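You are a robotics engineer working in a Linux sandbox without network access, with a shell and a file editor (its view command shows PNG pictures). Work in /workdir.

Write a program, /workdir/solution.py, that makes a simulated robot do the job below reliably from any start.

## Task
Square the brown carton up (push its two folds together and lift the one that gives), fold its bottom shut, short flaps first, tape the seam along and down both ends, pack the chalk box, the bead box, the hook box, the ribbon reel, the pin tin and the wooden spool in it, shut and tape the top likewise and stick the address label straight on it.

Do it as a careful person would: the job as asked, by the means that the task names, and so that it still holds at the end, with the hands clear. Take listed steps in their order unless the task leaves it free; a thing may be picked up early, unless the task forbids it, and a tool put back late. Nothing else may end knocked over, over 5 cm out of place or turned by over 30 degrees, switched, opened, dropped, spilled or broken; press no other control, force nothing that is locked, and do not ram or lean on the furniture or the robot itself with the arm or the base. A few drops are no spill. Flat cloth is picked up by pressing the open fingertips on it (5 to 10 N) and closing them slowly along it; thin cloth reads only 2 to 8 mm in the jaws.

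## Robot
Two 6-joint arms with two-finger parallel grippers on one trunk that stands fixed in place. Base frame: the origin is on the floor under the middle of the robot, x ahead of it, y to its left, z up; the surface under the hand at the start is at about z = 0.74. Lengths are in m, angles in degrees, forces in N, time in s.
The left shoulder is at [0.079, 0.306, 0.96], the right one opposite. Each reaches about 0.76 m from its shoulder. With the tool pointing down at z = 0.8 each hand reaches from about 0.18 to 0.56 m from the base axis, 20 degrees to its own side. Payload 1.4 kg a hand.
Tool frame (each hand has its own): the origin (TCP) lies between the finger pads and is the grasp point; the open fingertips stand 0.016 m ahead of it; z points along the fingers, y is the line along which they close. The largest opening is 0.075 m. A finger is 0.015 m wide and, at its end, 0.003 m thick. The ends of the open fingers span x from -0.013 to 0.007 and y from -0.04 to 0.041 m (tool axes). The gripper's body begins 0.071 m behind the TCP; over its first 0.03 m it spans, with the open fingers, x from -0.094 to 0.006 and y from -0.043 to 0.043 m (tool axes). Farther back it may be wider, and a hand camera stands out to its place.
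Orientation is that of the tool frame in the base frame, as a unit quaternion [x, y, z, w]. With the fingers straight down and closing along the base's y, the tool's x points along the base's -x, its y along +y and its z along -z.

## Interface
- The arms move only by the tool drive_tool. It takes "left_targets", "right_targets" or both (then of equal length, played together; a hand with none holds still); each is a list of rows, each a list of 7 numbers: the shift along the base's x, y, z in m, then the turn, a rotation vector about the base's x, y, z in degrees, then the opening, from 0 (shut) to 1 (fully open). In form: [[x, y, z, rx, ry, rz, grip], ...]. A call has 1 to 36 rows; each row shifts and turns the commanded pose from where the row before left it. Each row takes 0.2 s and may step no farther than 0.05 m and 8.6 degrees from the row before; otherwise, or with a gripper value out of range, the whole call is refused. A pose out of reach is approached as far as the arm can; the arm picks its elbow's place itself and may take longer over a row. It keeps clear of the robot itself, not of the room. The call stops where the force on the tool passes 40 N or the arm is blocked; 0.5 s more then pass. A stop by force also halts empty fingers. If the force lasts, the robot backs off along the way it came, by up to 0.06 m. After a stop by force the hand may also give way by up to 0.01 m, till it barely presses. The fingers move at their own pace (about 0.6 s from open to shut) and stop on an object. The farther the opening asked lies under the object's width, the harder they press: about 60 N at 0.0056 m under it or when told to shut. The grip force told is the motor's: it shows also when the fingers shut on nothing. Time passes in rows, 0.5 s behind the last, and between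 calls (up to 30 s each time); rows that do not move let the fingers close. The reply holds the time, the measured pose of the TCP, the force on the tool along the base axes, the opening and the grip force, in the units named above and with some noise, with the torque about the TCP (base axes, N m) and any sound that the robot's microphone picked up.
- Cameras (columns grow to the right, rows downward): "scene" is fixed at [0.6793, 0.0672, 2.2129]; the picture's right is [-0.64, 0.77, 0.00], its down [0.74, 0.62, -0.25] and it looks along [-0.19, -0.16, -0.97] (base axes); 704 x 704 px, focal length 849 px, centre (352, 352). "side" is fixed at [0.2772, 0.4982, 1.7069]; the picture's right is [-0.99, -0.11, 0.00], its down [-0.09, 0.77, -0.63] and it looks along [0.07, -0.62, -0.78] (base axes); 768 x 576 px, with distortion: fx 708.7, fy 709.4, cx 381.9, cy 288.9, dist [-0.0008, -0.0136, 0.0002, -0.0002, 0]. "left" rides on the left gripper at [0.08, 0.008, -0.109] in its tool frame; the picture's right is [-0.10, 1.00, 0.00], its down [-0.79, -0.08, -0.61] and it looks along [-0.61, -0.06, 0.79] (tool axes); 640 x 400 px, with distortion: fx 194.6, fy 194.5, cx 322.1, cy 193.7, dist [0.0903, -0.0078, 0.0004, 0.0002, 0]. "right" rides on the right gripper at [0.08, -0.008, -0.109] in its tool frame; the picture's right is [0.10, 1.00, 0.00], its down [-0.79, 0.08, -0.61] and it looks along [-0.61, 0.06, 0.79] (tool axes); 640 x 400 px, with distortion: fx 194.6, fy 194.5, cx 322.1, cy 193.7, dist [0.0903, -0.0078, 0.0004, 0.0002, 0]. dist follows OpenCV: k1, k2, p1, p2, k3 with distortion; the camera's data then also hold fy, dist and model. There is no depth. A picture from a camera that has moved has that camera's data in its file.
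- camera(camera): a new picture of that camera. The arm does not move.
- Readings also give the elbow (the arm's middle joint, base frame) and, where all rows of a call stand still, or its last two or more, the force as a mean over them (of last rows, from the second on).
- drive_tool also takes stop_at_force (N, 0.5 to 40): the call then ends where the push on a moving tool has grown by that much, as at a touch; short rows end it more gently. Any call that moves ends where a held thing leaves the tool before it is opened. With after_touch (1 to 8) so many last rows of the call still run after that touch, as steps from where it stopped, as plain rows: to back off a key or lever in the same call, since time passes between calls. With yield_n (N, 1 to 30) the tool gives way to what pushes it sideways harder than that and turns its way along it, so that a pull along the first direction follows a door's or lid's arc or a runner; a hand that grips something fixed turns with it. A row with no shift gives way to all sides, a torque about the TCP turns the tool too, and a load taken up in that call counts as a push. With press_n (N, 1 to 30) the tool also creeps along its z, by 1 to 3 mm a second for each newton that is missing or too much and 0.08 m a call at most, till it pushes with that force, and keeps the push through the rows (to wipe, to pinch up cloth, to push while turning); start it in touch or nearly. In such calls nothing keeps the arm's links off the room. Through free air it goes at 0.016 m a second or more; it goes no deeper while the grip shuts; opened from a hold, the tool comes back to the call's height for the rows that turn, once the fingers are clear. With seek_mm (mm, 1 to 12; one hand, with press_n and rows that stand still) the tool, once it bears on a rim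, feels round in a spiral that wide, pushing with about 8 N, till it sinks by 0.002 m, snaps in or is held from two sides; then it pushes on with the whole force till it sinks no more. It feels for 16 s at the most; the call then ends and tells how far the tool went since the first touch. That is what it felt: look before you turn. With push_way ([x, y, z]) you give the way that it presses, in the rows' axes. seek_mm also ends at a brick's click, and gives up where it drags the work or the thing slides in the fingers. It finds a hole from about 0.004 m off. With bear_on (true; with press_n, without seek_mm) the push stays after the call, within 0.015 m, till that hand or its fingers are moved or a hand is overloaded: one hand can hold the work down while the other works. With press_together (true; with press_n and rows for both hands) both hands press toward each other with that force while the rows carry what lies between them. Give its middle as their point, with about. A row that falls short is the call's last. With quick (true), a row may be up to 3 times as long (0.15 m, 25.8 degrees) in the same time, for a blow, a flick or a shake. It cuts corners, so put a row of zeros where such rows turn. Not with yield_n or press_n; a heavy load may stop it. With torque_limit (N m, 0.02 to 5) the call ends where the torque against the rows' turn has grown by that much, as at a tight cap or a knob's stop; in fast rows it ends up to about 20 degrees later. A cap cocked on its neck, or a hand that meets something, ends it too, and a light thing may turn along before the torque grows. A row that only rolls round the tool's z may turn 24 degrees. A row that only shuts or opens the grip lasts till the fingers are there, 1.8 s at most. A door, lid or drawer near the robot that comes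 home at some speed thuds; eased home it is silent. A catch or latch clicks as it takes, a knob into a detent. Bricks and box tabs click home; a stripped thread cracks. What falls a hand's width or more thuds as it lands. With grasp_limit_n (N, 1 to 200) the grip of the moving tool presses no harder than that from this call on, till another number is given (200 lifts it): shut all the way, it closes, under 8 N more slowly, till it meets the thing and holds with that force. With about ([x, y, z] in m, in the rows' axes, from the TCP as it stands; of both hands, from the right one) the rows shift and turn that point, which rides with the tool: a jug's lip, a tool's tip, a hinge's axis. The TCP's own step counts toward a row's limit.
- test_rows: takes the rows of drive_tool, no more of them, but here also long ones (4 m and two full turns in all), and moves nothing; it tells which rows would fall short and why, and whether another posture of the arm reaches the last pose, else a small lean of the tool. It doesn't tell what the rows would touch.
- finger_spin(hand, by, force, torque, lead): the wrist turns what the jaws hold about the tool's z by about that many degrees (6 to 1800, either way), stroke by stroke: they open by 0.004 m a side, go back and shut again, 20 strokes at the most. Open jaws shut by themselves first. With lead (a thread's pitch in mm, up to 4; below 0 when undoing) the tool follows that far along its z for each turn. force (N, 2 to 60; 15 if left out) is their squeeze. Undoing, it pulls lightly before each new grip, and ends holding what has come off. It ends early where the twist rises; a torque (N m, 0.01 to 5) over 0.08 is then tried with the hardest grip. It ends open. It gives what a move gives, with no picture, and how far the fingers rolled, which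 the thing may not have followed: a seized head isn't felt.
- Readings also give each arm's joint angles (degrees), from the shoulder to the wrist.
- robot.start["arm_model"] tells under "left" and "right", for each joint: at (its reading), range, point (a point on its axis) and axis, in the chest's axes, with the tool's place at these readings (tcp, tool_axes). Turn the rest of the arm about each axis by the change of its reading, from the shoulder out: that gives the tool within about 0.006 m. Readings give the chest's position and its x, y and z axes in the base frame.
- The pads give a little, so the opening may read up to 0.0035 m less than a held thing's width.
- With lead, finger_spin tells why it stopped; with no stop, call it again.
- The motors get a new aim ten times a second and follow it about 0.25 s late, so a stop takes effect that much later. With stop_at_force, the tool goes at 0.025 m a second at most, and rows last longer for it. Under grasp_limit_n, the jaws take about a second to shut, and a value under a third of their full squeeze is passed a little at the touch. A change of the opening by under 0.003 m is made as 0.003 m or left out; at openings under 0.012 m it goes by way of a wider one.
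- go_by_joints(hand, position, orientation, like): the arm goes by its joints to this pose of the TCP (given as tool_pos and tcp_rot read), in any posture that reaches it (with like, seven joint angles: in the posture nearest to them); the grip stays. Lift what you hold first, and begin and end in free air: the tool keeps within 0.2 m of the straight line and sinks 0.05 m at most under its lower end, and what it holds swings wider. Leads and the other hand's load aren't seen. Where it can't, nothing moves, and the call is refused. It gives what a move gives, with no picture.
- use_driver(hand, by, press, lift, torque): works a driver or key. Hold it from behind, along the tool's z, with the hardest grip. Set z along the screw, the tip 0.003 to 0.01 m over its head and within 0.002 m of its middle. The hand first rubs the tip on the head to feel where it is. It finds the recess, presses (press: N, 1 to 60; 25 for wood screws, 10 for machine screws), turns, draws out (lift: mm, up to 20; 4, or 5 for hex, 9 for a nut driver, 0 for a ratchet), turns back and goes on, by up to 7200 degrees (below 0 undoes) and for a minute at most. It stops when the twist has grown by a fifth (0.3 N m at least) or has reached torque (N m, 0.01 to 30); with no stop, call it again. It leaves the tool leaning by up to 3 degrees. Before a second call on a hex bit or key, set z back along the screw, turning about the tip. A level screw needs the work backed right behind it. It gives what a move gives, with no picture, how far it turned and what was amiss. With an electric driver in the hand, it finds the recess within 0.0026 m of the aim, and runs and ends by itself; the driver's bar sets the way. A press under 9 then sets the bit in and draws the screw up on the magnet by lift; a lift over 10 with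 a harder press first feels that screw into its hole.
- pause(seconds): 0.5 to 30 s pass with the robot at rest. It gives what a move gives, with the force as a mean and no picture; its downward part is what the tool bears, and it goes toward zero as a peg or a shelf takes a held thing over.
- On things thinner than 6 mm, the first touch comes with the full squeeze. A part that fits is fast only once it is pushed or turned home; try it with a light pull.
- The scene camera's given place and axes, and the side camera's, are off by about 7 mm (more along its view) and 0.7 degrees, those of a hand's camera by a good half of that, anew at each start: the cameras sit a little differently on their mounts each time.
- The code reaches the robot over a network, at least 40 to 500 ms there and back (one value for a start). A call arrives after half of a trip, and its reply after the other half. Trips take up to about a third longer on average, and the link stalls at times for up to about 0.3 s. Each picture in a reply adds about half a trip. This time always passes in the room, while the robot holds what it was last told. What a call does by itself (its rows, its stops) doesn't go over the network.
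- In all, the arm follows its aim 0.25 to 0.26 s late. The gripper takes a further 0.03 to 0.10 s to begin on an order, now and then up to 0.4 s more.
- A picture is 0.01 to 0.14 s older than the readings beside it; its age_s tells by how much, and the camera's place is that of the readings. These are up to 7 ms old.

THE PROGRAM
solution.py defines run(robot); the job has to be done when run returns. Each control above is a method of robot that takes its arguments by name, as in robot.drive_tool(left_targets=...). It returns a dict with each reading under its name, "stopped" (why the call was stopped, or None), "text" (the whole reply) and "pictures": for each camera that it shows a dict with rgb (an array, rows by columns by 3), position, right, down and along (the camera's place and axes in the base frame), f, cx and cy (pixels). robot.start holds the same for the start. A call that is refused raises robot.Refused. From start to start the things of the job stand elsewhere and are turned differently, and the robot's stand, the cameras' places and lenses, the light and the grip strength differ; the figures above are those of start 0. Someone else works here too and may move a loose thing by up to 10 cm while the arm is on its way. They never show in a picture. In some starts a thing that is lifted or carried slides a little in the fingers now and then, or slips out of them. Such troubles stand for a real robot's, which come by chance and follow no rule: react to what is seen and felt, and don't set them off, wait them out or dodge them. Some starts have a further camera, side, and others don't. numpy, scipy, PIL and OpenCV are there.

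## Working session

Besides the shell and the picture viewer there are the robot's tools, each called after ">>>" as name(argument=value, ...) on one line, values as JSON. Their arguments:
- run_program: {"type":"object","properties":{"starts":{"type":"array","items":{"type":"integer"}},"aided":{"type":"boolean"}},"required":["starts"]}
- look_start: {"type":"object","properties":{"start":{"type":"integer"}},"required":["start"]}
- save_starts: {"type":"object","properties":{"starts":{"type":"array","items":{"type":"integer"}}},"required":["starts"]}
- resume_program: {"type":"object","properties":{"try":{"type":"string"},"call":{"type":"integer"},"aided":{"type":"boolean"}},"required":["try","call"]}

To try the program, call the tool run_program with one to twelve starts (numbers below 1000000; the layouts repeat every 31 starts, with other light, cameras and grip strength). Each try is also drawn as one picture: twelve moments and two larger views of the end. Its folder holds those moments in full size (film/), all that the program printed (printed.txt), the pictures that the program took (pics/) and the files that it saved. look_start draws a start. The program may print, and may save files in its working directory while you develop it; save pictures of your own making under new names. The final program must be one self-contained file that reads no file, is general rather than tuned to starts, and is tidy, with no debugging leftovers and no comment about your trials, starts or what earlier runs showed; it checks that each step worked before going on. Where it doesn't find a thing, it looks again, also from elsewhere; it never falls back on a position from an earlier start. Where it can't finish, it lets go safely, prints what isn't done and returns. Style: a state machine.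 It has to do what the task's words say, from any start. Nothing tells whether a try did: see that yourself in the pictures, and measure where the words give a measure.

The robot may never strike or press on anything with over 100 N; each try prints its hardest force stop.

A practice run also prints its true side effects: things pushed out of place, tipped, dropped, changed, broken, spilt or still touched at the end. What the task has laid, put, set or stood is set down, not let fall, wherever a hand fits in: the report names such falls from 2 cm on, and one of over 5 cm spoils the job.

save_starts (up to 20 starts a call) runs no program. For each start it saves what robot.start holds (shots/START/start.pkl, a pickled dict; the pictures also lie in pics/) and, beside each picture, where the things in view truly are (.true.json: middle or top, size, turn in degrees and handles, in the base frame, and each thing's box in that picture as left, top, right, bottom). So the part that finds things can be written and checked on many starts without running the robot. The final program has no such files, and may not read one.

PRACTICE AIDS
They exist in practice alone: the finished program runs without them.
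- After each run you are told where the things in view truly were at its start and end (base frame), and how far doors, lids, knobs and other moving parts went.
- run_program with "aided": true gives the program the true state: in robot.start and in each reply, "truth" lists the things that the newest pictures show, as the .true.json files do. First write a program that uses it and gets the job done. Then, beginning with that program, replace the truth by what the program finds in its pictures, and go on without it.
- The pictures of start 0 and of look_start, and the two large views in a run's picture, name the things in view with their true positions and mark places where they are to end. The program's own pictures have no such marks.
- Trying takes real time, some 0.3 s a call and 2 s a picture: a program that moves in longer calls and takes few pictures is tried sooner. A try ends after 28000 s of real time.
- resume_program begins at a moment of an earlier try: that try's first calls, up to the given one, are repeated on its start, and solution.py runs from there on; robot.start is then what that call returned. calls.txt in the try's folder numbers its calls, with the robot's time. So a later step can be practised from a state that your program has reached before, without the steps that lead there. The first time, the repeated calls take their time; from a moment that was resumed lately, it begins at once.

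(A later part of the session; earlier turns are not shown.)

```bash
cd /workdir; sed -n 1,420p src/plan.py
```

```text
from room import *


# ---------------------------------------------------------------- poses for the work on the carton

def lying_flat(middle, yaw):
    e = heading(yaw)
    return Carton(frame(vec(*middle[:2], TABLE + BOARD) - WIDTH / 2 * e, np.column_stack([e, UP, cross(e, UP)])), 2)


def upright(middle, yaw, sealed, **flaps):
    z = TABLE + RIM['N'] + (BOARD if sealed else FLAP)
    return Carton(frame(vec(*middle[:2], z) - WIDTH / 2 * heading(yaw + 90), rz(yaw)), 90, flaps, sealed)


def near_foot(C):
    return vec(*(C.T[:3, 3] - BOARD * C.f)[:2], TABLE)


def tilted(C, angle):
    """A standing carton, tipped toward the robot over its near lower edge."""
    return C.but(about(near_foot(C), turn(C.e, angle)) @ C.T)


def rolled_up(C):
    """The standing carton that would become this lying one if it were tipped over."""
    standing_here = upright(C.middle, C.yaw, C.sealed).but(skew=C.skew)
    return standing_here.but(shifted(standing_here.T, (C.T - tilted(standing_here, 90).T)[:3, 3] * (1, 1, 0)))


def free_room(C, room, blocks):
    """How many millimetres the carton stays clear of the blocks and of the table's front edge."""
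    P = C.points()
    return 1000 * min(distances(P, blocks).min() - 0.008, room.inland(P) - 0.005)


def pin_pose(C, R, along):
    return tipped(C.T[:3, 3] + along * C.e + (RIM['L'] + FLAP) * C.w, R)


def fold_pose(C, R, depth, angle):
    return tipped(C.T[:3, 3] + LENGTH / 2 * C.e + depth * C.w + WIDTH * C.but(skew=angle).g, R)


def plan_squaring(C, blocks):
    """How the left hand pins the lower layer and how the right one lifts the right fold."""
    pins = [(axes(-UP - ahead * C.w + aside * C.e, -C.w), along)
            for ahead, aside, along in variants((0.72, 0.58, 0.45), (0.3, 0.6, 0.9), (0.02, -0.01, -0.04))]
    lifters = [(pointing(C.yaw + 180 + az, dip, roll), depth)
               for az, dip, roll, depth in variants((-10, -35, 15), (63, 55, 72), (90, -90), (0.035, -0.02))]
    shapes = {a: blocks + C.but(skew=a).blocks() for a in (135, 2, 90, 60)}

    def plan_pin(lifter):
        return best(pins, lambda pin: (comfort({'left': pin_pose(C, *pin), 'right': fold_pose(C, *lifter, a)}, 0, shapes[a]) for a in shapes), 12)

    def margins(lifter):
        yield most
        for a, out in ((2, 0), (90, 0), (135, 0), (2, 0.018)):
            yield comfort({'right': shifted(fold_pose(C, *lifter, a), out * C.e)}, 0, shapes[a]) + 300 * out
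        yield plan_pin(lifter)[0]

    most = best(pins, lambda pin: (comfort({'left': pin_pose(C, *pin)}, 0, shapes[a]) for a in shapes), 12)[0]
    if most < 0:
        return most, None
    margin, lifter = best(lifters, margins, 12)
    return margin, (plan_pin(lifter)[1], lifter)


def folds(C, depth, out=0.011):
    """Points beside the flat carton's two folds, one for each hand."""
    left = C.T[:3, 3] - (LENGTH / 2 + out) * C.e + depth * C.w
    return {'left': left, 'right': left + (LENGTH + WIDTH + 2 * out) * C.e}


ROLLS = (-90, -45, 0, 45, 90)
BITING = [(45, 30, -30), (45, 30, 0), (0, 10, -90), (15, 10, -90), (30, 25, 0), (55, 30, -15), (45, 40, -15), (30, 50, -15),
          (0, 50, 0), (0, 50, -45), (0, 50, -90)]


def clamping(points, hand, option):
    """One of two hands whose shut fingertips hold the carton between them at a pair of points."""
    swing, dip, roll = option
    return tipped(points[hand], pointing(azimuth(points[other(hand)] - points[hand]) + SIDE[hand] * swing, dip, SIDE[hand] * roll))


def plan_clamp(stations, options, enough=15.0):
    """For each hand, how it points while the carton is taken through stations: pairs of points and the blocks there."""
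    plans = {}
    for hand in HANDS:
        def margins(option):
            for points, blocks in stations:
                yield comfort({h: clamping(points, h, o) for h, o in (plans | {hand: option}).items()}, 0, blocks)

        margin, plans[hand] = best(options, margins, enough)
    return margin, plans


def plan_slide(C, goal, blocks):
    def plan(depth):
        return plan_clamp([(folds(c, depth), blocks) for c in (C, goal)], variants((10, 30, -10, 45), (55, 65, 45, 75, 35), ROLLS))

    margin, depth = best((0, 0.04, -0.04, 0.06, 0.08, -0.08, 0.105), lambda d: [plan(d)[0]], 10)
    return margin, (plan(depth)[1], depth)


def squaring_margins(C, room, blocks):
    yield 1000 * min(distances(C.but(skew=a).points(), blocks).min() for a in (135, 2)) + 3
    yield 1000 * room.inland(pin_pose(C, np.eye(3), 0)[:3, 3]) - 30
    yield plan_squaring(C, blocks)[0]


def squaring_place(C, room, blocks):
    """The nearest place where the flat carton can be squared up, even if it ends a little turned."""
    def margins(spot):
        yield from squaring_margins(lying_flat(*spot), room, blocks)
        yield plan_squaring(lying_flat(spot[0], spot[1] + 3), blocks)[0] + 4

    middle = C.T[:3, 3] + WIDTH / 2 * C.e
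    yaws = sorted([C.yaw, -110, -102, -94, -86], key=lambda yaw: abs(yaw - C.yaw))
    margin, spot = best_spot(places(*middle[:2], yaws), margins, 10)
    return margin, lying_flat(*spot)


def on_far_flap(C, dip, roll, above=0.0):
    """The hand with its jaws round the edge of the far flap, or with their middle that much above it."""
    R = pointing(C.yaw + 90, dip, roll)
    edge = C.hinge('F')[0] + FLAP * turn(C.e, C.flaps['F']) @ C.w + BOARD / 2 * C.f
    return frame(edge + 0.011 * R[:, 2] + above * cross(C.e, R[:, 2]), R)


def raising(C, end, dip, roll, height):
    """Carton and hand on the way from lying or standing to standing elsewhere, held by the far flap from the third step on.

    The flap of a lying carton first rests on the lower jaw."""
    if C.w[2] < 0.5:
        start, steps = rolled_up(C), [(0, 90, 0, 0.008), (0, 78, 0, 0.015), (0, 62, 0, 0.008), (0.15, 50, 0.7 * height, 0), (0.6, 38, height, 0)]
    else:
        start, steps = C, [(0, 0, 0, 0)] * 3 + [(0, 14, 0, 0), (0, 26, height, 0)]
    poses = []
    for share, tilt, lift, above in steps + [(1, 26, height, 0), (1, 14, 0.002, 0), (1, 7, 0, 0)]:
        c = tilted(start.but(blend(start.T, end.T, share)), tilt)
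        c = c.but(shifted(c.T, lift * UP), **C.flaps)
        poses.append((c, on_far_flap(c, float(np.clip(94 - tilt, dip, 79 if poses else 69)), roll, above)))
    return poses


def before_shearing(goal):
    """Where an open carton is first set down, as squaring it draws it to the left."""
    return goal.but(shifted(goal.T, (0 if goal.sealed else 0.018) * goal.e))


def set_down(leaning, roll):
    return on_far_flap(tilted(leaning, -6), 71 if leaning.sealed else 78, roll)


def plan_raising(C, end, blocks):
    def margins(option):
        steps = raising(C, end, *option)
        for T in (backed(steps[0][1], 0.035), backed(set_down(steps[-1][0], option[1]), 0.036)):
            yield comfort({'right': T}, 0.04, blocks) + 4
        for c, T in steps[::-1]:
            yield comfort({'right': T}, 0, blocks)
        for c, T in steps[3:-1]:
            yield 1000 * distances(c.points(), blocks).min()

    return best(variants((30, 37, 44), (-90, 90), (0.02, 0.06)), margins, 8)


SWING_HEIGHT, PIVOT, HANDLE = 0.09, (-0.058, -0.032), (0.0, 0.03)


def ends(C, place, out=0.0, lift=0.0):
    """The points of the two end walls at a place across the carton and up from its middle."""
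    return {h: C.middle + place[0] * C.g + (place[1] + lift) * UP - SIDE[h] * (END + out) * C.e for h in HANDS}


def plan_carry(C, goal, blocks):
    stations = [(ends(c, HANDLE, out), blocks + [c.solid()]) for c in (C, goal) for out in (0, 0.02)]
    return plan_clamp(stations, variants((10, 35, 55, 70, 85), (55, 45, 65, 75), ROLLS))


def swung(C, angle):
    return C.but(shifted(about(ends(C, PIVOT)['left'], turn(C.e, -angle)) @ C.T, SWING_HEIGHT * UP))


def turned_over(C):
    """The lying carton that a standing one swings into. Its open end is now the one that is worked on."""
    T = swung(C, 90).T @ frame(WIDTH * heading(C.skew), rx(180))
    return Carton(shifted(T, (TABLE + BOARD - T[2, 3]) * UP - 0.05 * C.f), 180 - C.skew, sealed=True)


def plan_swing(C, blocks, tried=()):
    around = blocks + [Block(frame(C.middle, rz(C.yaw)), (END, 0.17, 0.2), True)]
    stations = [(ends(C, PIVOT, *place), around) for place in ((0, 0), (0, SWING_HEIGHT), (0.02, 0))]
    return plan_clamp(stations, [option for option in BITING if option not in tried], 8)


def bent(C, k, T, angle):
    """Where a hand that holds a flap comes to be when the flap is bent inward by an angle."""
    p, n, _ = C.hinge(k)
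    return about(p, turn(cross(UP, n), angle)) @ T


BEND, PRESS, DEPTH = {'L': 48, 'R': 48, 'N': 88, 'F': 88}, 128, 0.034


def flap_hold(C, k, hand, lean, along, s):
    """The hand on an upright flap: from above near its middle, from the side near its end."""
    p, n, t = C.hinge(k)
    if along < 0.09:
        return frame(p + 0.063 * UP - BOARD / 2 * n + along * t, axes(turn(n, lean) @ -UP, s * n))
    return frame(p + 0.06 * UP - BOARD / 2 * n - along * SIDE[hand] * t, axes(heading(azimuth(SIDE[hand] * t), lean), s * n))


def plan_bend(C, k, angle, blocks, goal=None):
    """A hand and its hold on a flap, with which it can draw the carton to the goal and bend the flap."""
    goal = goal or C
    here, there = (blocks + c.blocks(without=k) for c in (C, goal))
    if k in 'LR' or angle < 0:
        holds = variants(HANDS[::-1], (0, 15, -15, 30, -30, 45, -45), (0, -0.025, 0.025), (1, -1))
    else:
        holds = [(hand, *hold) for hand in HANDS for hold in variants((20, 10, 30, 0, 40), [0.098], (1, -1))]

    def margins(hold):
        first, last, left = (bent(c, k, flap_hold(c, k, *hold), a) for c, a in ((C, C.flaps[k]), (goal, angle), (goal, 0.55 * angle)))
        for pose, around in ((last, there), (backed(first, 0.045), here), (first, here), (backed(left, 0.04), there)):
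            yield comfort({hold[0]: pose}, 0.03, around)

    return best(holds, margins)


def pressing(C, hand, option, angle):
    """The pose with the fingertips on a short flap at an angle, the point that they touch and the way that they push."""
    swing, dip, roll = option
    p, n, _ = C.hinge('L' if hand == 'left' else 'R')
    c, s = cos_sin(angle)
    point, push = p + 0.06 * (c * UP + s * n), c * n - s * UP
    R = pointing(azimuth(n) + SIDE[hand] * swing, dip - 10 * ramp(-angle, -PRESS, -85), SIDE[hand] * roll)
    return tipped(point - (BOARD + 0.003) * push, R), point, push


def plan_press(C, blocks):
    """For each hand, how it points while it presses its short flap down."""
    shapes = {a: blocks + C.but(L=a, R=a).blocks() for a in (PRESS, 30, 90)}
    options = variants((0, 15, 30, -15, 45), (55, 62, 70), (0, 20, -20, 40, -40))
    plans = {}
    for hand in HANDS:
        def margins(option):
            for a in shapes:
                yield comfort({h: pressing(C, h, o, a)[0] for h, o in (plans | {hand: option}).items()}, 0, shapes[a])

        margin, plans[hand] = best(options, margins)
    return margin, plans


def astride(C, k, option, opening, depth):
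    """The hand with one jaw on the outside of an end wall and its fingertips at a depth under the crease."""
    _, dip, along, roll = option
    p, n, t = C.hinge(k)
    return tipped(p + (opening / 2 - BOARD) * n + along * t - depth * UP, pointing(azimuth(t), dip, roll))


def plan_squeeze(C, k, blocks):
    around = blocks + C.but(L=90, R=90).blocks(without=k)

    def margins(option):
        for opening, depth in ((0.07, -0.05), (0.056, DEPTH), (0.014, DEPTH)):
            yield comfort({option[0]: astride(C, k, option, opening, depth)}, opening, around)

    return best(variants(HANDS[::-1], (84, 78, 90, 96), (-0.03, -0.045, -0.015), [0]), margins, 6)


# ---------------------------------------------------------------- poses for the work with the tape gun

ROLLER, ROLLER_RADIUS, GUN_MIDDLE, GUN_WEIGHT = vec(0.232, -0.035, 0), 0.014, vec(0.112, 0.01, 0), 3.7
GUN_BALLS = np.array([[u, v, 0, r] for u, v, r in [
    (-0.04, 0, 0.022), (-0.015, 0, 0.022), (0.01, 0, 0.022), (0.06, 0.005, 0.028), (0.1, 0.025, 0.035),
    (0.127, 0.05, 0.035), (0.127, 0, 0.035), (0.152, 0.025, 0.035), (0.19, -0.015, 0.03), (0.228, -0.03, 0.03)]])
PLAIN_HOLDS = [frame((0.05, 0, 0), pointing(0, dip)) for dip in (70, 60)]
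WORK_HOLD = frame((0.04, 0, 0), pointing(0, 65, 180))


def gun_load(hold):
    return np.column_stack([apply(inv(hold), GUN_BALLS[:, :3]), GUN_BALLS[:, 3]])


def lying_gun(place, yaw):
    return frame((*place[:2], TABLE + 0.029), rz(yaw))


def over_gun(G, hold):
    """The pose above a lying gun from which the hand's camera sees all of it."""
    return backed(G @ frame((0.1 * max(hold[0, 0], 0), 0, 0)) @ hold, 0.1)


def gun_margins(G, hold, blocks):
    for T in (G @ hold, backed(G @ hold, 0.07), over_gun(G, hold)):
        yield comfort({'right': T}, 0.05, blocks)


def plan_plain_hold(lies, blocks):
    """The hold with which the gun can be taken from one place to another."""
    return best(PLAIN_HOLDS, lambda hold: (margin for G in lies for margin in gun_margins(G, hold, blocks)), 8)


def gun_gap(G, blocks):
    return 1000 * (distances(apply(G, GUN_BALLS[:, :3]), blocks) - GUN_BALLS[:, 3]).min()


def gun_room(G, room, blocks):
    return min(gun_gap(G, blocks) - 10, 1000 * room.inland(apply(G, GUN_BALLS[3:, :3])) - 20)


def gun_aside(seen, C, room, blocks):
    """Where the gun can be put so that it leaves more room beside the flat carton."""
    def margins(spot):
        G = lying_gun(*spot)
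        yield min(gun_room(G, room, blocks), gun_gap(G, C.blocks()) / 7)
        yield plan_plain_hold([G, lying_gun(seen.place, seen.yaw)], blocks)[0]

    margin, spot = best(places(*seen.place[:2], seen.yaw + vec(0, -10, -20, 10)), margins, 10)
    return margin, lying_gun(*spot)


def gun_rest(home, room, blocks):
    """Where the gun can lie so that it can be taken with either hold: near its home or else left of the carton."""
    def margins(spot):
        G = lying_gun(*spot)
        yield gun_room(G, room, blocks)
        yield from gun_margins(G, WORK_HOLD, blocks)
        yield plan_plain_hold([G], blocks)[0] + 2

    margin, spot = best_spot(places(home.place[0] - 0.02, home.place[1] + 0.02, (30, 38, 46, 54, 62, 70)), margins, 10)
    if margin < 6:
        margin, spot = best([spot] + places(0.42, 0.02, (-30, -38, -22, -46, -54)), margins)
    return margin, lying_gun(*spot)


def working_gun(C, along, up, slope):
    """The gun with its roller over the seam and its handle rising toward the left at a slope."""
    c, s = cos_sin(slope)
    u, v = c * C.e - s * UP, s * C.e + c * UP
    return frame(C.top + along * C.e + up * UP, np.column_stack([u, v, cross(u, v)])) @ frame(-ROLLER)


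PALM_SIDE = vec(-0.044, 0.043, -0.075)


def paddle_pose(C, option):
    swing, dip = option
    return frame(C.top - 0.05 * C.e, pointing(C.yaw + swing, dip, -90)) @ frame(-PALM_SIDE)


def steady_pose(C, option):
    swing, dip, roll = option
    return tipped(C.top - 0.075 * C.e + 0.058 * C.f, pointing(C.yaw + swing, dip, roll))


def plan_holder(C, blocks, pose, options, gun_places):
    """How the left hand holds the carton down while the gun works at some places."""
    guns = [working_gun(C, *place) @ WORK_HOLD for place in gun_places]
    load, around = gun_load(WORK_HOLD)[:-2], blocks + [C.solid()]

    def margins(option):
        T = shifted(pose(C, option), 0.02 * UP)
        yield comfort({'left': T}, 0, around)
        for gun in guns:
            yield comfort({'left': T, 'right': gun}, 0, blocks, load)

    return best(options, margins)


def plan_paddle(C, blocks):
    return plan_holder(C, blocks, paddle_pose, variants((0, -8, 8), (10, 14)), [(0.16, -0.06, 88), (0.06, 0.014, 88)])


def plan_steady(C, blocks):
    return plan_holder(C, blocks, steady_pose, variants((-48, -38, -58), (18, 26), (-30, -50, -10)),
                       [(-0.13, -0.055, 38), (-0.15, -0.055, 55), (-0.11, 0.014, 45), (-0.04, 0.014, 60)])


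# ---------------------------------------------------------------- poses for packing

FLOOR = TABLE + 0.008

# A slot is a place along and across the carton, from its middle, and a height over its floor.
SLOTS = {'chalk box': (0.057, 0.033, 0), 'bead box': (-0.003, 0.031, 0), 'hook box': (-0.063, 0.032, 0),
         'ribbon reel': (-0.05, -0.023, 0), 'pin tin': (0.049, -0.023, 0), 'wooden spool': (0.001, -0.023, 0)}
TIPPING = 77


def column(slot):
    """Whether a slot is in the left end of the carton (-1), its middle (0) or its right end (1)."""
    return round(slot[0] / 0.05)


def girth(kind, yaw=0):
    """How wide an item is between jaws that are turned by a yaw from its own."""
    return SIZES[kind][int(abs(wrap(yaw, 180)) < 45)]


def gape(kind, yaw):
    """How far the jaws open to take an item that they are turned against by a yaw."""
    c, s = cos_sin(abs(wrap(yaw, 90)) if STENCILS[kind].period else 0)
    return (girth(kind, yaw) + 0.018 * s) / c + 0.018


def on_item(kind, place, yaw, lean, offset=0.0, tilt=0.0, middle=0.0):
    """The hand on an item on the table. It leans away from its camera's side, and its grip is off the middle the same way.

    It holds the item near its top, or at the height of its middle if that is given."""
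    R, height = rz(yaw) @ rx(tilt) @ pointing(0, 90 + lean), SIZES[kind][2]
    if middle:
        return backed(frame(vec(*place[:2], TABLE + middle), R), 0.011)
    lowest = min((R @ (x, y, TIP[2]))[2] for x in (-0.008, 0.008) for y in (-0.032, 0.032))
    return frame(vec(*place[:2], TABLE + max(0.003 - lowest, min(height - 0.014, height / 2 + 0.007))) + offset * heading(yaw), R)


def in_slot(C, name, slot, flip, lean, offset, tilt):
    """The hand that sets an item on its near or far edge in a slot."""
```

```bash
cd /workdir; sed -n 420,690p src/plan.py; cat src/room.py
```

```text
    """The hand that sets an item on its near or far edge in a slot."""
    place = vec(*C.middle[:2], FLOOR) + slot @ np.array([C.e, C.g, UP])
    edge = place - math.copysign(girth(name) / 2, tilt) * C.f
    return about(edge, turn(C.e, tilt)) @ shifted(on_item(name, place, C.yaw + flip, lean, offset), (place[2] - TABLE) * UP)


def plan_slot(C, name, slot):
    """How the hand sets an item in a slot. Its camera and the motor on its wrist must not catch on the flaps; the rest may graze them."""
    walls = [Block(shifted(b.T, 0.02 * b.T[:3, 2]), b.half + (0, 0, 0.02)) for b in C.blocks()]
    shape, boxy = hand_balls(girth(name) + 0.008), name in BOXES and column(slot)

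    def margins(option):
        T = in_slot(C, name, *option)
        yield spare('right', ik('right', T))
        balls = arm_balls('right', solve(BASES['right'], T)[0], shape)
        gaps = 1000 * (distances(balls[:, :3], walls) - balls[:, 3])
        least = np.append(gaps[len(shape) - 1:len(shape) + 2], gaps.min() + 8)
        yield 0.9 * least.min() + 0.1 * np.minimum(least, 8).mean()
        for up in (0, 0.19):
            yield comfort({'right': shifted(T, up * UP)}) + 4

    flips = [180 * (column(slot) > 0)] if column(slot) else [0, 180]
    leans, tilts = round(420 * abs(slot[0])) + np.arange(-4, 13, 2), round(390 * slot[1]) + np.arange(4, 16, 1.5)
    return best(variants([slot], flips, leans, (0, 0.005, 0.01) if boxy else [0], tilts), margins)


def past_flaps(C, T, shape):
    """The shift with which a hand on its way down to T gets its load and its palm past the edges of the flaps."""
    balls = shape[shape[:, 2] > -0.1]
    P = (apply(T, balls[:, :3]) - C.middle) @ C.T[:3, :2]
    low, high = (P - balls[:, 3:]).min(axis=0), (P + balls[:, 3:]).max(axis=0)
    play = np.maximum(vec(LENGTH, WIDTH) - (high - low) - 0.05, 0) / 2
    return C.T[:3, :2] @ (np.clip((low + high) / 2, -play, play) - (low + high) / 2)


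def slot_blocks(name, slot):
    return item_blocks(name, slot, 0, slot[2])


def headroom(along):
    """How high an item may reach there without keeping a short flap from being creased."""
    return float(np.clip(0.092 - math.sqrt(max(FLAP ** 2 - (LENGTH / 2 - abs(along)) ** 2, 0)), 0.029, 0.085))


def free_slots(name, contents):
    """The slots that an item can go into, the best first. The contents are blocks round the middle of the carton."""
    packed = [block for blocks in contents.values() for block in blocks]
    reserved = [slot_blocks(n, SLOTS[n]) for n in ITEMS if n not in (name, *contents)]

    def height(P, gap):
        return max([2 * b.half[2] for b in packed if distances(P, [b]).min() < gap], default=0.0)

    def footprint(slot):
        return np.vstack([apply(b.T, SHELL[SHELL[:, 2] == 0] * b.half * share) * (1, 1, 0) + (TABLE + 0.01) * UP
                          for b in slot_blocks(name, slot) for share in (0.5, 1)])

    def level(slot, gap):
        fingers = vec(*slot[:2], TABLE + 0.01) + np.outer((1, -1), (0, girth(name) / 2, 0))
        return max(height(footprint(slot), gap), height(fingers, gap + 0.007))

    if not level(SLOTS[name], -0.0045):
        return [SLOTS[name]]
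    slots = []
    for x, y in itertools.product(np.arange(-5, 6) * 0.01, np.arange(-5, 6) * 0.007):
        P, middle, up = footprint((x, y, 0)), vec(x, y, TABLE + 0.01), level((x, y, 0), 0.002)
        if up + ITEMS[name][2] <= headroom(np.abs(P[:, 0]).max()):
            cost = math.dist((x, y), SLOTS[name][:2]) + 0.03 * sum(distances(P, blocks).min() < 0 for blocks in reserved)
            slots.append((cost + 6 * up + 0.3 * (height(middle[None], -0.009) < up), (x, y, up)))
    return [slot for _, slot in sorted(slots)[:15]]


def grip_margins(hand, T, opening, blocks):
    return (comfort({hand: pose}, opening, blocks) for pose in (T, over_item(T)))


def over_item(T):
    return shifted(backed(T, 0.03), 0.05 * UP)


def plan_grip(hand, seen, quarter, slant, blocks):
    """The best take of an item with a given hand and slant; quarter is that of the jaws on a box.

    A take is the hand, its yaw against the item's and its slant."""
    if STENCILS[seen.kind].period:
        yaws = quarter + vec(0, 180)
    else:
        yaws = azimuth(seen.place - arm_base(hand)) - seen.yaw + vec(*sorted(range(-105, 106, 15), key=abs))
    return best([(hand, yaw, slant) for yaw in yaws], lambda take: grip_margins(hand, taking(seen, take), gape(seen.kind, quarter), blocks))


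def taking(seen, take):
    return on_item(seen.kind, seen.place, seen.yaw + take[1], *take[2])


def plan_take(seen, blocks):
    """The plainest take of an item by either hand."""
    def margins(take):
        hand, yaw, slant = take
        opening = gape(seen.kind, yaw)
        cost = 0.15 * abs(slant[2]) + 300 * (opening - gape(seen.kind, 0))
        yield 3000 * (OPEN + 0.006 - opening)
        for margin in grip_margins(hand, taking(seen, take), opening, blocks):
            yield min(margin, 12 + 0.1 * margin - cost)

    most = min(28, 600 * SIZES[seen.kind][2])
    options = variants(HANDS, (0, 180, 90, -90), (0, 15, -15, 28, -28, 45), (0, -15, 15, -30, 30, -42, -50), (0, 0.5, -0.5, 1, -1))
    options = [(hand, quarter + askew, (lean, 0, share * most, 0)) for hand, quarter, askew, lean, share in options]
    for step in (7, 5, 3, 2):
        hand, yaw, (lean, _, tilt, _) = best(options, margins, 12)[1]
        options = [(hand, yaw + a, (lean + b, 0, np.clip(tilt + c, -most, most), 0)) for a, b, c in variants(*[(0, step, -step)] * 3)]
    return best(options, margins, 12)


def plan_tipping(seen, blocks):
    """A take of an item on its side or end from which the hand can swing over to lay it flat."""
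    quarter, slants = 90 * seen.kind.endswith('side'), [(lean, 0, 0, SIZES[seen.kind][2] / 2) for lean in (36, -42, 30)]
    return max((plan_grip(hand, seen, quarter, slant, blocks) for hand in HANDS for slant in slants), key=lambda plan: plan[0])


def tipped_flat(name, take):
    """What the take of a tipped item has become once it lies flat."""
    hand, yaw, (lean, *_) = take
    return hand, yaw, (lean - math.copysign(TIPPING, lean), 0, 0, ITEMS[name][2] / 2 + 0.006)


def plan_put(kind, take, wanted, room, blocks):
    """Where the hand that has taken an item puts it, if possible so that it lies as wanted, and the hand's pose there."""
    hand, yaw, (lean, offset, tilt, middle) = take
    quarter, slant = yaw - wrap(yaw, 90), (lean, offset, tilt / 2, middle)

    def margins(spot):
        yield 1000 * (min(distances(spot.place[None], blocks)[0], room.inland(spot.place) - 0.01) - STENCILS[kind].radius - 0.002)
        yield max(wanted(spot)[0] - 4, 2) if wanted else 20
        yield plan_grip(hand, spot, quarter, slant, blocks)[0]

    spots = places(0.37, 0.04, range(0, 180, 20) if STENCILS[kind].period else [0])
    margin, spot = best((Sighting(kind, vec(*p, TABLE + 0.01), turned) for p, turned in spots), margins, 12)
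    return margin, (spot, taking(spot, plan_grip(hand, spot, quarter, slant, blocks)[1]))


def plan_packing(C, name, contents, blocks):
    """How an item goes into the carton, and a function that plans the right hand's take of it where it is seen."""
    slot = best(free_slots(name, contents) or [SLOTS[name]], lambda slot: [plan_slot(C, name, slot)[0]], 2)[1]
    way_in = plan_slot(C, name, slot)[1]
    return way_in, lambda seen: plan_grip('right', seen, 0, (*way_in[2:4], 0, 0), blocks)


def packing_margins(C, blocks):
    yield 14 - abs(azimuth(C.middle - arm_base('right')) - azimuth(C.f))
    for k in 'LR':
        yield plan_squeeze(C, k, blocks)[0] + 5
    yield plan_slot(C, 'pin tin', SLOTS['pin tin'])[0] + 6
    yield from short_flap_margins(C, blocks)


# ---------------------------------------------------------------- poses for the label; its x runs away from the held end

def on_feeder(seen):
    return frame(seen.place, rz(seen.yaw + 90))


def label_place(C):
    return frame(C.top - 0.031 * C.f, rz(C.yaw))


def label_hold(swing, dip, side):
    return frame(vec(-0.048, 0, 0.006) - 0.006 * heading(swing), axes(heading(swing, dip), side * UP))


def between_pads(L, hold):
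    """The frame in which the held end of the label lies flat between the pads; L is the level one."""
    return L @ about(vec(LABEL_HELD, 0, 0), turn(cross(UP, hold[:3, 2]), -math.degrees(math.asin(hold[2, 2]))))


def over_label(T):
    return shifted(backed(T, 0.04), 0.07 * UP)


def plan_label(seen, C, blocks):
    around = blocks + [C.solid()]

    def margins(option):
        take, lay = (L @ label_hold(*option) for L in (on_feeder(seen), label_place(C)))
        for T in (take, backed(take, 0.035), over_label(take), shifted(take, 0.12 * UP), shifted(lay, 0.04 * UP - 0.07 * C.e)):
            yield comfort({'left': T}, 0.035, around)
        yield comfort({'left': shifted(lay, 0.005 * UP)}, 0, around) + 5

    return best(variants((0, -12, 12, -24, 24, -36, 36), (17, 24, 30), (1, -1)), margins, 8)


def dab(L, R, spot, up=0.0, force=0.0):
    point = apply(L, (*spot, up))
    return loaded('right', tipped(point, R), [(-force * UP, point)])


def plan_dab(C, left, blocks):
    """How the right hand points while it presses the label on, with the left one at a pose or away."""
    def margins(R):
        for x in (0.06, -0.05 if left is None else 0.02):
            poses = {'right': tipped(apply(label_place(C), (x, 0, 0)), R)} | ({} if left is None else {'left': shifted(left, 0.012 * UP)})
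            yield comfort(poses, 0, blocks + [C.solid()])

    return best((pointing(C.yaw + swing, dip) for swing, dip in variants((95, 110, 80), (62, 70, 54))), margins)


# ---------------------------------------------------------------- places for the carton

def places(x, y, yaws):
    """Places round a preferred one, the nearest first."""
    steps = np.arange(-7, 8) * 0.02
    grid = sorted(itertools.product(steps, steps, range(len(yaws))), key=lambda p: math.hypot(p[0], p[1], 0.025 * p[2]))
    return [((x + dx, y + dy), yaws[i]) for dx, dy, i in grid]


def best_spot(spots, margins, enough):
    """The best of the spots or, if none is good enough, of those close round that one."""
    (x, y), yaw = best(spots, margins, enough)[1]
    steps = variants(*[(0, 0.007, -0.007, 0.014, -0.014)] * 2, (0, 3, -3))
    return best([((x + dx, y + dy), yaw + turned) for dx, dy, turned in steps], margins, enough)


def best_place(spots, sealed, margins, room, blocks, enough=11.0):
    def all_margins(spot):
        C = upright(*spot, sealed)
        yield free_room(C, room, blocks)
        yield from margins(C, blocks)

    margin, spot = best_spot(spots, all_margins, enough)
    return margin, upright(*spot, sealed)


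def short_flap_margins(C, blocks):
    for hand in HANDS:
        yield max(spare(hand, ik(hand, pressing(C, hand, (swing, 55, 0), PRESS)[0])) for swing in (0, 30))
    yield plan_press(C, blocks)[0]
    for k in 'LR':
        yield plan_squeeze(C, k, blocks)[0] + 5
        yield plan_bend(C, k, BEND[k], blocks)[0]


def swinging_margins(C, blocks, start, end):
    C = C.but(**SHUT)
    yield 1000 * min(distances(c.points(), blocks).min() for c in (swung(C, 30), swung(C, 60), turned_over(C))) - 10
    yield plan_raising(turned_over(C), end, blocks)[0] + 4
    yield plan_swing(C, blocks)[0]
    yield plan_carry(start, C, blocks)[0] + 6


def taping_margins(C, blocks):
    for place in ((0.16, -0.06, 88), (-0.13, -0.055, 38)):
        yield comfort({'right': working_gun(C, *place) @ WORK_HOLD}, 0.02, blocks, gun_load(WORK_HOLD)[:-1])
    yield comfort({'left': paddle_pose(C, (0, 10))}, 0, blocks)
    yield plan_paddle(C, blocks)[0]
    yield plan_steady(C, blocks)[0]


def sealing_margins(C, blocks):
    yield from taping_margins(C, blocks)
    for k in 'FN':
        yield plan_bend(C.but(L=85, R=85, N=40 * (k == 'F')), k, BEND[k], blocks)[0] + 2


FOLDING_SPOTS = places(0.42, -0.17, (-78, -86, -70))
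SEALING_SPOTS = places(0.475, -0.22, (-52, -57, -47, -62, -42))
SWINGING_SPOTS = places(0.5, -0.2, (-76, -84, -68))
PACKING_SPOTS = places(0.44, -0.21, (-76, -71, -81, -66))
WORK_ZONE = standing((0.56, -0.25), 12, (0.52, 0.4, 0.05))
from find import *


# ---------------------------------------------------------------- the room

def item_blocks(kind, place, yaw, raised=0.0):
    size = vec(*SIZES[kind]) + raised * UP
    if STENCILS[kind].period:
        return [standing(place, yaw, size)]
    return [standing(place, a, size * (1, 0.414, 1)) for a in (0, 45, 90, 135)]


class Room:
    """What has been seen on the bench, and the blocks that the arms have to keep clear of.

    The bench's frame has its origin at the table's front edge, where the side wall meets it."""

    LANDMARKS = {'tape gun': frame((0.122, 0.133, 0), rz(8)), 'rod block': frame((0.257, 0.983, 0))}

    def __init__(self):
        self.seen = {}
        self.bench = None

    def anchor(self):
        """Places the bench by the landmarks that were seen."""
        names = [n for n in self.LANDMARKS if n in self.seen]
        seen, known = [self.seen[n].T for n in names], [self.LANDMARKS[n] for n in names]
        yaw = azimuth(seen[-1][:3, 0]) - azimuth(known[-1][:3, 0])
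        spans = [(poses[-1] - poses[0])[:2, 3] for poses in (seen, known)]
        agree = len(names) == 2 and abs(np.linalg.norm(spans[0]) - np.linalg.norm(spans[1])) < 0.025
        if agree and abs(azimuth(spans[0]) - azimuth(spans[1]) - yaw) < 6:
            yaw = azimuth(spans[0]) - azimuth(spans[1])
        self.bench = frame(seen[-1][:3, 3] - rz(yaw) @ known[-1][:3, 3], rz(yaw))
        self.bench[2, 3] = TABLE

    def shapes(self, name):
        T = frame((*self.seen[name].place[:2], TABLE), rz(self.seen[name].yaw))
        if name == 'sheet':
            return [Block(T @ frame(R=ry(-58)) @ frame((0.146, 0, -0.03)), (0.15, 0.21, 0.033))]
        if name in ITEMS:
            return item_blocks(self.seen[name].kind, T[:3, 3], self.seen[name].yaw)
        parts = {'tape gun': [((0.01, 0), (0.13, 0.022, 0.056)), ((0.128, 0.026), (0.1, 0.1, 0.058)),
                              ((0.21, -0.015), (0.075, 0.07, 0.058))],
                 'label': [((0, 0.027), (0.12, 0.118, 0.075)), ((0, -0.03), (0.076, 0.054, 0.075))]}
        parts['feeder'] = parts['label']
        return [standing(apply(T, (*p, 0)), self.seen[name].yaw, size) for p, size in parts[name]]

    def blocks(self, *without):
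        if self.bench is None:
            return [standing(p, 0, size) for p, size in (((0.6, 0), (0.85, 2, 0.1)), ((0.5, -0.81), (2, 0.5, 2)),
                                                         ((0.9, 0), (0.5, 2, 0.27)), ((0.8, 0.6), (0.55, 0.95, 0.24)))]
        fixtures = [((0.0, -0.25), (3.0, 0.5, 2.0)), ((0.94, 0.5), (0.5, 3.0, 2.0)),
                    ((0.257, 0.983), (0.24, 0.052, 0.03)), ((0.24, 0.983), (0.18, 0.012, 0.105)),
                    ((0.347, 0.983), (0.045, 0.035, 0.23)), ((0.067, 1.27), (0.03, 0.6, 0.035)),
                    ((0.25, 1.4), (0.22, 0.7, 0.12)), ((0.58, 1.3), (0.25, 0.54, 0.27))]
        blocks = [standing(apply(self.bench, (*p, 0)), azimuth(self.bench[:3, 0]), size) for p, size in fixtures]
        return blocks + [b for name in self.seen if name not in (*without, 'rod block') for b in self.shapes(name)]

    def inland(self, P):
        """How far behind the table's front edge the points lie at the least."""
        return apply(inv(self.bench), P)[..., 0].min()
```

```bash
cd /workdir; cat src/find.py; cat tools/ed.py tools/sol.sh tools/dr.sh
```

```text
from calib import *


# ---------------------------------------------------------------- finding things by their tops

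GREY, WHITE, PRINTED, DARK = (-0.08, 0, 0), (0.3, 0, 0), (0.2, 0, 0), (-0.8, -0.05, 0)
BLUE, PURPLE, ORANGE, GREEN = (-0.2, -0.77, 0), (-0.32, -0.11, -0.45), (-0.2, 0.95, 0.13), (-0.3, -0.35, 0.28)
RED, WOOD, BROWN = (-0.45, 0.8, -0.5), (-0.1, 0.46, 0.04), (-0.37, 0.59, 0.06)
YELLOW, RIBBON = (-0.2, 1.0, 0.3), (-0.55, -0.7, 0.55)


def tone(colours):
    return np.tanh(np.asarray(colours, np.float32) * np.float32((1.3, 1.2, 2.0)))


class Stencil:
    """What the top of a thing looks like.

    A part is its middle, its radius or half sizes and its colour; later parts cover earlier ones.
    The ground is expected in a border round them. The look repeats after the period, in degrees.
    A top with a slope rises along its x."""

    def __init__(self, height, period, border, *parts, slope=0):
        self.height, self.period, self.border, self.parts, self.slope = height, period, border, parts, slope
        self.radius = max(np.linalg.norm(np.abs(p) + h) if np.ndim(h) else np.linalg.norm(p) + h for p, h, _ in parts)

    def outside(self, xy):
        """For each part, how far outside of it the points lie."""
        return [(np.abs(xy - p) - h).max(axis=-1) if np.ndim(h) else np.linalg.norm(xy - p, axis=-1) - h
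                for p, h, _ in self.parts]

    def coat(self, xy, cell, tones):
        """The tones at points of the top, laid over others."""
        for d, (_, _, colour) in zip(self.outside(xy), self.parts):
            tones = tones + (tone(colour) - tones) * ramp(-d, -cell, cell)[..., None]
        return tones

    def paint(self, xy, cell, eye, ground):
        """Tones and weights at points of the level plane as seen from the eye. The thing's sides have no weight."""
        eye, points = eye @ ry(-self.slope), xy @ ry(-self.slope)[:2]
        xy = (eye + (points - eye) * eye[2] / (eye[2] - points[..., 2:]))[..., :2]
        foot = eye[:2] * self.height / max(eye[2], 0.05)
        d = np.min(self.outside(xy), axis=0)
        sides = np.min([self.outside(xy - s * foot) for s in (0.25, 0.5, 0.75, 1)], axis=(0, 1))
        weights = np.maximum(ramp(-d, -cell, 0), 0.5 * ramp(self.border - d, 0, cell) * ramp(sides, -cell, 0))
        return self.coat(xy, cell, tone(ground)), weights


class Solid:
    """What a box or a round thing looks like from all sides when it lies turned by R. Its level is that of its middle."""

    def __init__(self, size, R, period, top, bottom, front, body, rim=None):
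        self.half, self.R, self.period, self.top, self.bottom, self.front = vec(*size) / 2, R, period, top, bottom, front
        self.body, self.rim = body, rim
        self.size = tuple(np.round(np.abs(R) @ size, 4))
        self.height, self.radius, self.border = self.size[2] / 2, math.hypot(*self.size[:2]) / 2, 0.022

    def paint(self, xy, cell, eye, ground):
        eye, h = eye @ self.R, self.half
        d = xy @ self.R[:2] - eye + 1e-9
        near, far = (-np.sign(d) * h - eye) / d, (np.sign(d) * h - eye) / d
        if self.rim:
            a, b = (d[..., :2] ** 2).sum(axis=-1), d[..., :2] @ eye[:2]
            root = np.sqrt(np.maximum(b * b - a * (eye[:2] @ eye[:2] - h[0] ** 2), 0))
            near[..., :2], far[..., :2] = ((-b - root) / a)[..., None], ((-b + root) / a)[..., None]
        hit, face, P = near.max(axis=-1) < far.min(axis=-1), near.argmax(axis=-1)[..., None], eye + d * near.max(axis=-1)[..., None]
        plain, end = tone(self.body), self.top if eye[2] > 0 else self.bottom
        if self.rim:
            tones, normal = np.where(np.abs(P[..., 2:]) > h[2] - 0.003, tone(self.rim), plain), P * (1, 1, 0) / h[0]
        else:
            tones, normal = np.where((face == 1) & (eye[1] < 0), self.front.coat(P[..., ::2], cell, plain), plain), np.sign(P) * (face == (0, 1, 2))
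        tones, normal = np.where(face == 2, end.coat(P[..., :2], cell, plain), tones), np.where(face == 2, np.sign(eye[2]) * UP, normal)
        tones[..., 0] -= 0.35 * (1 - normal @ self.R[2]) * (1 + tones[..., 0])
        away = cell * cv2.distanceTransform((~hit).astype(np.uint8), cv2.DIST_L2, 3)
        return cv2.GaussianBlur(np.where(hit[..., None], tones, tone(ground)), (0, 0), 0.7), np.where(hit, 1, 0.5 * (away < 0.01))


def box_looks(size, colour):
    def face(a, b, *label):
        return Stencil(size[2], 180, 0.01, ((0, 0), vec(a, b) / 2, colour), *[((0, 0), vec(0.43 * a, 0.275 * b), c) for c in label])

    return face(*size[:2], PRINTED), face(*size[:2]), face(*size[::2], PRINTED), colour


def round_looks(size, top, bottom, body, rim):
    ends = [Stencil(size[2], 0, 0.01, *[((0, 0), *ring) for ring in [(size[0] / 2, rim), *rings]]) for rings in (top, bottom)]
    return *ends, None, body, rim


ITEMS = {'chalk box': (0.056, 0.044, 0.024), 'bead box': (0.05, 0.036, 0.034), 'hook box': (0.058, 0.038, 0.02),
         'ribbon reel': (0.052, 0.052, 0.028), 'pin tin': (0.046, 0.046, 0.026), 'wooden spool': (0.036, 0.036, 0.041)}
BOXES = {'chalk box': BLUE, 'bead box': PURPLE, 'hook box': ORANGE}
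ROUNDS = {'ribbon reel': ([(0.0145, GREEN), (0.0045, DARK)], [], RIBBON, WHITE), 'pin tin': ([(0.0195, RED)], [], PRINTED, WHITE),
          'wooden spool': ([(0.004, DARK)], [(0.004, DARK)], YELLOW, WOOD)}
LOOKS = {name: box_looks(size, BOXES[name]) if name in BOXES else round_looks(size, *ROUNDS[name]) for name, size in ITEMS.items()}

LIES = {' upright': np.eye(3), ' upside down': rx(180), ' on its side': rx(90), ' on its other side': rx(-90), ' on its end': ry(90)}
FALLEN = {name + lie: Solid(ITEMS[name], R, 360 * (name in BOXES or i > 1), *LOOKS[name])
          for name in ITEMS for i, (lie, R) in enumerate(LIES.items()) if name in BOXES or i < 3}
SIZES = ITEMS | {kind: solid.size for kind, solid in FALLEN.items()}
STENCILS = {
    **FALLEN, **{name: LOOKS[name][0] for name in ITEMS},
    'label': Stencil(0.075, 360, 0.008, ((0, 0.029), (0.058, 0.054), DARK), ((0, 0), (0.038, 0.057), WHITE),
                     ((0, -0.034), (0.026, 0.01), GREY)),
    'stuck label': Stencil(0, 360, 0.012, ((0, 0), (0.057, 0.038), WHITE), ((-0.033, 0), (0.013, 0.028), GREY)),
    'tape gun': Stencil(0.057, 360, 0.012, ((0.01, 0), (0.063, 0.0105), RED), ((0.128, 0.026), 0.053, ORANGE),
                        ((0.128, 0.026), 0.037, RED), ((0.232, -0.035), 0.013, DARK)),
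    'rod block': Stencil(0.028, 180, 0.02, ((0, 0), (0.115, 0.025), BROWN)),
    'sheet': Stencil(0.003, 360, 0.02, ((0.05, 0), (0.05, 0.205), PRINTED), ((0.052, 0.1), (0.026, 0.038), BROWN),
                     ((0.047, -0.1), (0.036, 0.05), BROWN), ((0.03, -0.1), (0.018, 0.027), PRINTED), slope=58),
    'flat carton': Stencil(0.008, 180, 0.025, ((0, 0), (0.185, 0.125), BROWN))}


def alike(kind, other_kind):
    """Whether a thing takes up the same room when it lies in either way."""
    return np.allclose(SIZES.get(kind, 0), SIZES.get(other_kind, 0), atol=0.003)


class Sighting:
    """Where the top of a thing was seen, how it is turned and how well it matched (up to 1). Its kind names the stencil."""

    def __init__(self, kind, place, yaw, score=1.0):
        self.kind, self.place, self.yaw, self.score = kind, place, yaw, score
        self.T = frame(place, rz(yaw))


def grain(tones, cell):
    """The way that edges run in a picture, as unit vectors of their doubled angle, or nothing where there are none."""
    smooth = cv2.GaussianBlur(tones, (0, 0), 0.001 / cell)
    x, y = (cv2.Sobel(smooth, -1, i, 1 - i, scale=0.001 / 8 / cell) for i in (0, 1))
    return np.dstack([(x * x - y * y).sum(axis=2), (2 * x * y).sum(axis=2)]) / ((x * x + y * y).sum(axis=2, keepdims=True) + 0.02 ** 2)


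def match(view, kind, centre, reach, yaws, cell, ground, vacant=None):
    """The best match of a stencil in the level plane through the centre, within a reach along x and y.

    If given, vacant tells at which points the thing can be."""
    stencil = STENCILS[kind]
    m = math.ceil((stencil.radius + stencil.border) / cell)
    nx, ny = (np.ceil(np.broadcast_to(reach, 2) / cell).astype(int) + m)
    xy = cell * np.stack(np.mgrid[-nx:nx + 1, -ny:ny + 1], axis=-1)
    P = centre + np.dstack([xy, 0 * xy[..., 0]])
    coarse = P[1::3, 1::3].reshape(-1, 3)
    shown, free = (cv2.resize(mask.reshape(P[1::3, 1::3, 0].shape).astype(np.float32), P.shape[1::-1])
                   for mask in (view.shows(coarse), vacant(coarse, view.T[:3, 3]) if vacant else np.ones(len(coarse))))
    seen = tone(view.read(cv2.merge([view.light, view.warm, view.green]), view.pixels(P))) * shown[..., None]
    planes, ignored = [*cv2.split(seen), (seen * seen).sum(axis=2)], np.float32((0.97, 0.75, 0.75))
    best, places, free = Sighting(kind, centre, 0.0, -1.0), P[m:-m, m:-m], free[m:-m, m:-m]
    edges = kind in FALLEN and grain(seen, cell) * cv2.erode(shown, None, iterations=2)[..., None]
    for yaw in yaws:
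        R = rz(yaw)
        tones, weights = stencil.paint(xy[nx - m:nx + m + 1, ny - m:ny + m + 1] @ R[:2, :2], cell, (view.T[:3, 3] - centre) @ R, ground)
        tones, weights = tones.astype(np.float32), (weights / weights.sum()).astype(np.float32)
        pattern = (tones - ignored * (tones * weights[..., None]).sum(axis=(0, 1))) * weights[..., None]
        sums = np.dstack([cv2.matchTemplate(plane, weights, cv2.TM_CCORR) for plane in planes])
        own, power = (pattern * tones).sum(), np.maximum(sums[..., 3] - sums[..., :3] ** 2 @ ignored, 0)
        score = cv2.matchTemplate(seen, pattern, cv2.TM_CCORR) / np.sqrt(own * (power + 0.1 * own))
        if kind in FALLEN:
            lines = grain(tones, cell)
            score = 0.5 * score + 0.6 * cv2.matchTemplate(edges, lines, cv2.TM_CCORR) / (lines * lines).sum()
        score *= free
        i, j = np.unravel_index(score.argmax(), score.shape)
        if score[i, j] > best.score:
            best = Sighting(kind, places[i, j], float(yaw), float(score[i, j]))
    return best


def vacancy(taken, screens=None):
    """A test for points that lie outside of the taken blocks; with screens, an eye must also look down on them freely."""
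    def vacant(P, eye):
        far = np.linalg.norm(P - eye, axis=1)
        rays = (P - eye) / far[:, None]
        in_sight = not screens or (rays[:, 2] < -0.6) & (first_hits(eye, rays, screens)[0] > far)
        return (distances(P, taken) > 0) & in_sight

    return vacant


def search(view, kind, centre, reach, yaw=0.0, swing=180.0, vacant=None, floor=TABLE):
    """Looks for a thing that stands on the table or on a floor of card, first coarsely and then finely."""
    stencil, ground = STENCILS[kind], GREY if floor == TABLE else BROWN
    centre, swing = vec(centre[0], centre[1], floor + stencil.height), min(swing, stencil.period / 2)
    cell = float(np.clip(stencil.radius / 16, 0.003 if kind in FALLEN else 0.002, 0.005))
    step = min(15.0, math.degrees(4 * cell / stencil.radius))
    rough = match(view, kind, centre, reach, yaw + np.arange(-swing, swing + 0.1, step), cell, ground, vacant)
    turns = np.linspace(-0.7 * step, 0.7 * step, 11) if stencil.period else [0.0]
    return match(view, kind, rough.place, 3 * cell, rough.yaw + np.array(turns), cell / 2.5, ground)


LABEL_HALF, LABEL_HELD = vec(0.057, 0.038), -0.042
LABEL_RIM = np.array([(x, s * 0.038, 0, s) for x in np.linspace(-0.03, 0.05, 9) for s in (1, -1)]
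                     + [(0.057, y, 1, 0) for y in np.linspace(-0.033, 0.033, 14)])


def drooping(xy, poses):
    """Points of a label that is held by one end, for rows of its shift along and across, its turn and its droop."""
    along, across, turned, droop = poses.T[:, :, None]
    free = xy[:, 0] - LABEL_HELD
    share = np.minimum(free[:, None] * (np.arange(6) + 0.5) / 6 / (LABEL_HALF[0] - LABEL_HELD), 1)
    slope = np.radians(droop[..., None]) * (1 - (1 - share) ** 3)
    x, z, c, s = free * np.cos(slope).mean(axis=-1), -free * np.sin(slope).mean(axis=-1), np.cos(np.radians(turned)), np.sin(np.radians(turned))
    return np.stack([LABEL_HELD + along + c * x - s * xy[:, 1], across + s * x + c * xy[:, 1], z], axis=-1)


def search_hanging(view, L):
    """How well the rim of a label shows that leaves the fingers in the frame L, and how it has shifted and turned in them."""
    pale = np.tanh(1.5 * (view.light - view.warm) + 0.3).astype(np.float32)
    shown, pose = view.shows(apply(L, drooping(LABEL_RIM, vec(0, 0, 0, 35)[None])[0])), vec(0, 0, 0, 35)
    for size, count, band in ((1.0, 4, 0.005), (0.5, 2, 0.0035), (0.2, 2, 0.0025)):
        poses = pose + size * vec(0.004, 0.004, 5, 8) * np.array(list(itertools.product(range(-count, count + 1), repeat=4)))
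        inner, outer = (view.read(pale, view.pixels(apply(L, drooping(LABEL_RIM[:, :2] + d * LABEL_RIM[:, 2:], poses)))) for d in (-band, band))
        scores = (np.tanh(1.5 * (inner - outer)) * shown).mean(axis=1)
        pose = poses[scores.argmax()]
    return scores.max(), shifted(about(vec(LABEL_HELD, 0, 0), rz(pose[2])), vec(*pose[:2], 0))
"""usage: from ed import sub"""
def sub(f,a,b,n=1):
    p='/workdir/src/'+f+'.py'; s=open(p).read()
    assert s.count(a)>=1 and (n==0 or s.count(a)==n),(f,s.count(a),a[:70])
    open(p,'w').write(s.replace(a,b))
def span(f,a,z,b):
    """replace from a up to (not including) z; z=None: to the end"""
    p='/workdir/src/'+f+'.py'; s=open(p).read(); assert s.count(a)==1,(f,s.count(a),a)
    i=s.index(a); j=len(s) if z is None else s.index(z,i+len(a))
    open(p,'w').write(s[:i]+b+s[j:])
#!/bin/bash
# sol.sh [resume] [state] [stop state]
q(){ if [ -z "$1" -o "$1" = - ]; then echo None; else echo "'$1'"; fi; }
cat > /workdir/solution.py <<X
import sys; sys.path.insert(0,'/workdir/src')
def run(robot):
    import harness; harness.main(robot,$(q $1),$(q $2),lambda job,name: name==$(q $3))
X
#!/bin/bash
# dr.sh seed layouts... : dry runs, prints only those with remarks
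export OMP_NUM_THREADS=1 OPENBLAS_NUM_THREADS=1; s=$1; shift; L=(${@:-$(seq 0 30)}); A=(); B=()
for i in ${!L[@]}; do if ((i%2)); then A+=(${L[i]}); else B+=(${L[i]}); fi; done
python3 /workdir/v/dry.py $s ${A[@]} > /tmp/d0.txt 2>&1 & python3 /workdir/v/dry.py $s ${B[@]} > /tmp/d1.txt 2>&1; wait
cat /tmp/d0.txt /tmp/d1.txt | grep -v "lifts[0-9]*  | Done" | sed 's/there is no room to/NR/g; s/required:[0-9]*<req:[0-9]*<//g; s/Trouble in //g' | cut -c1-330
```

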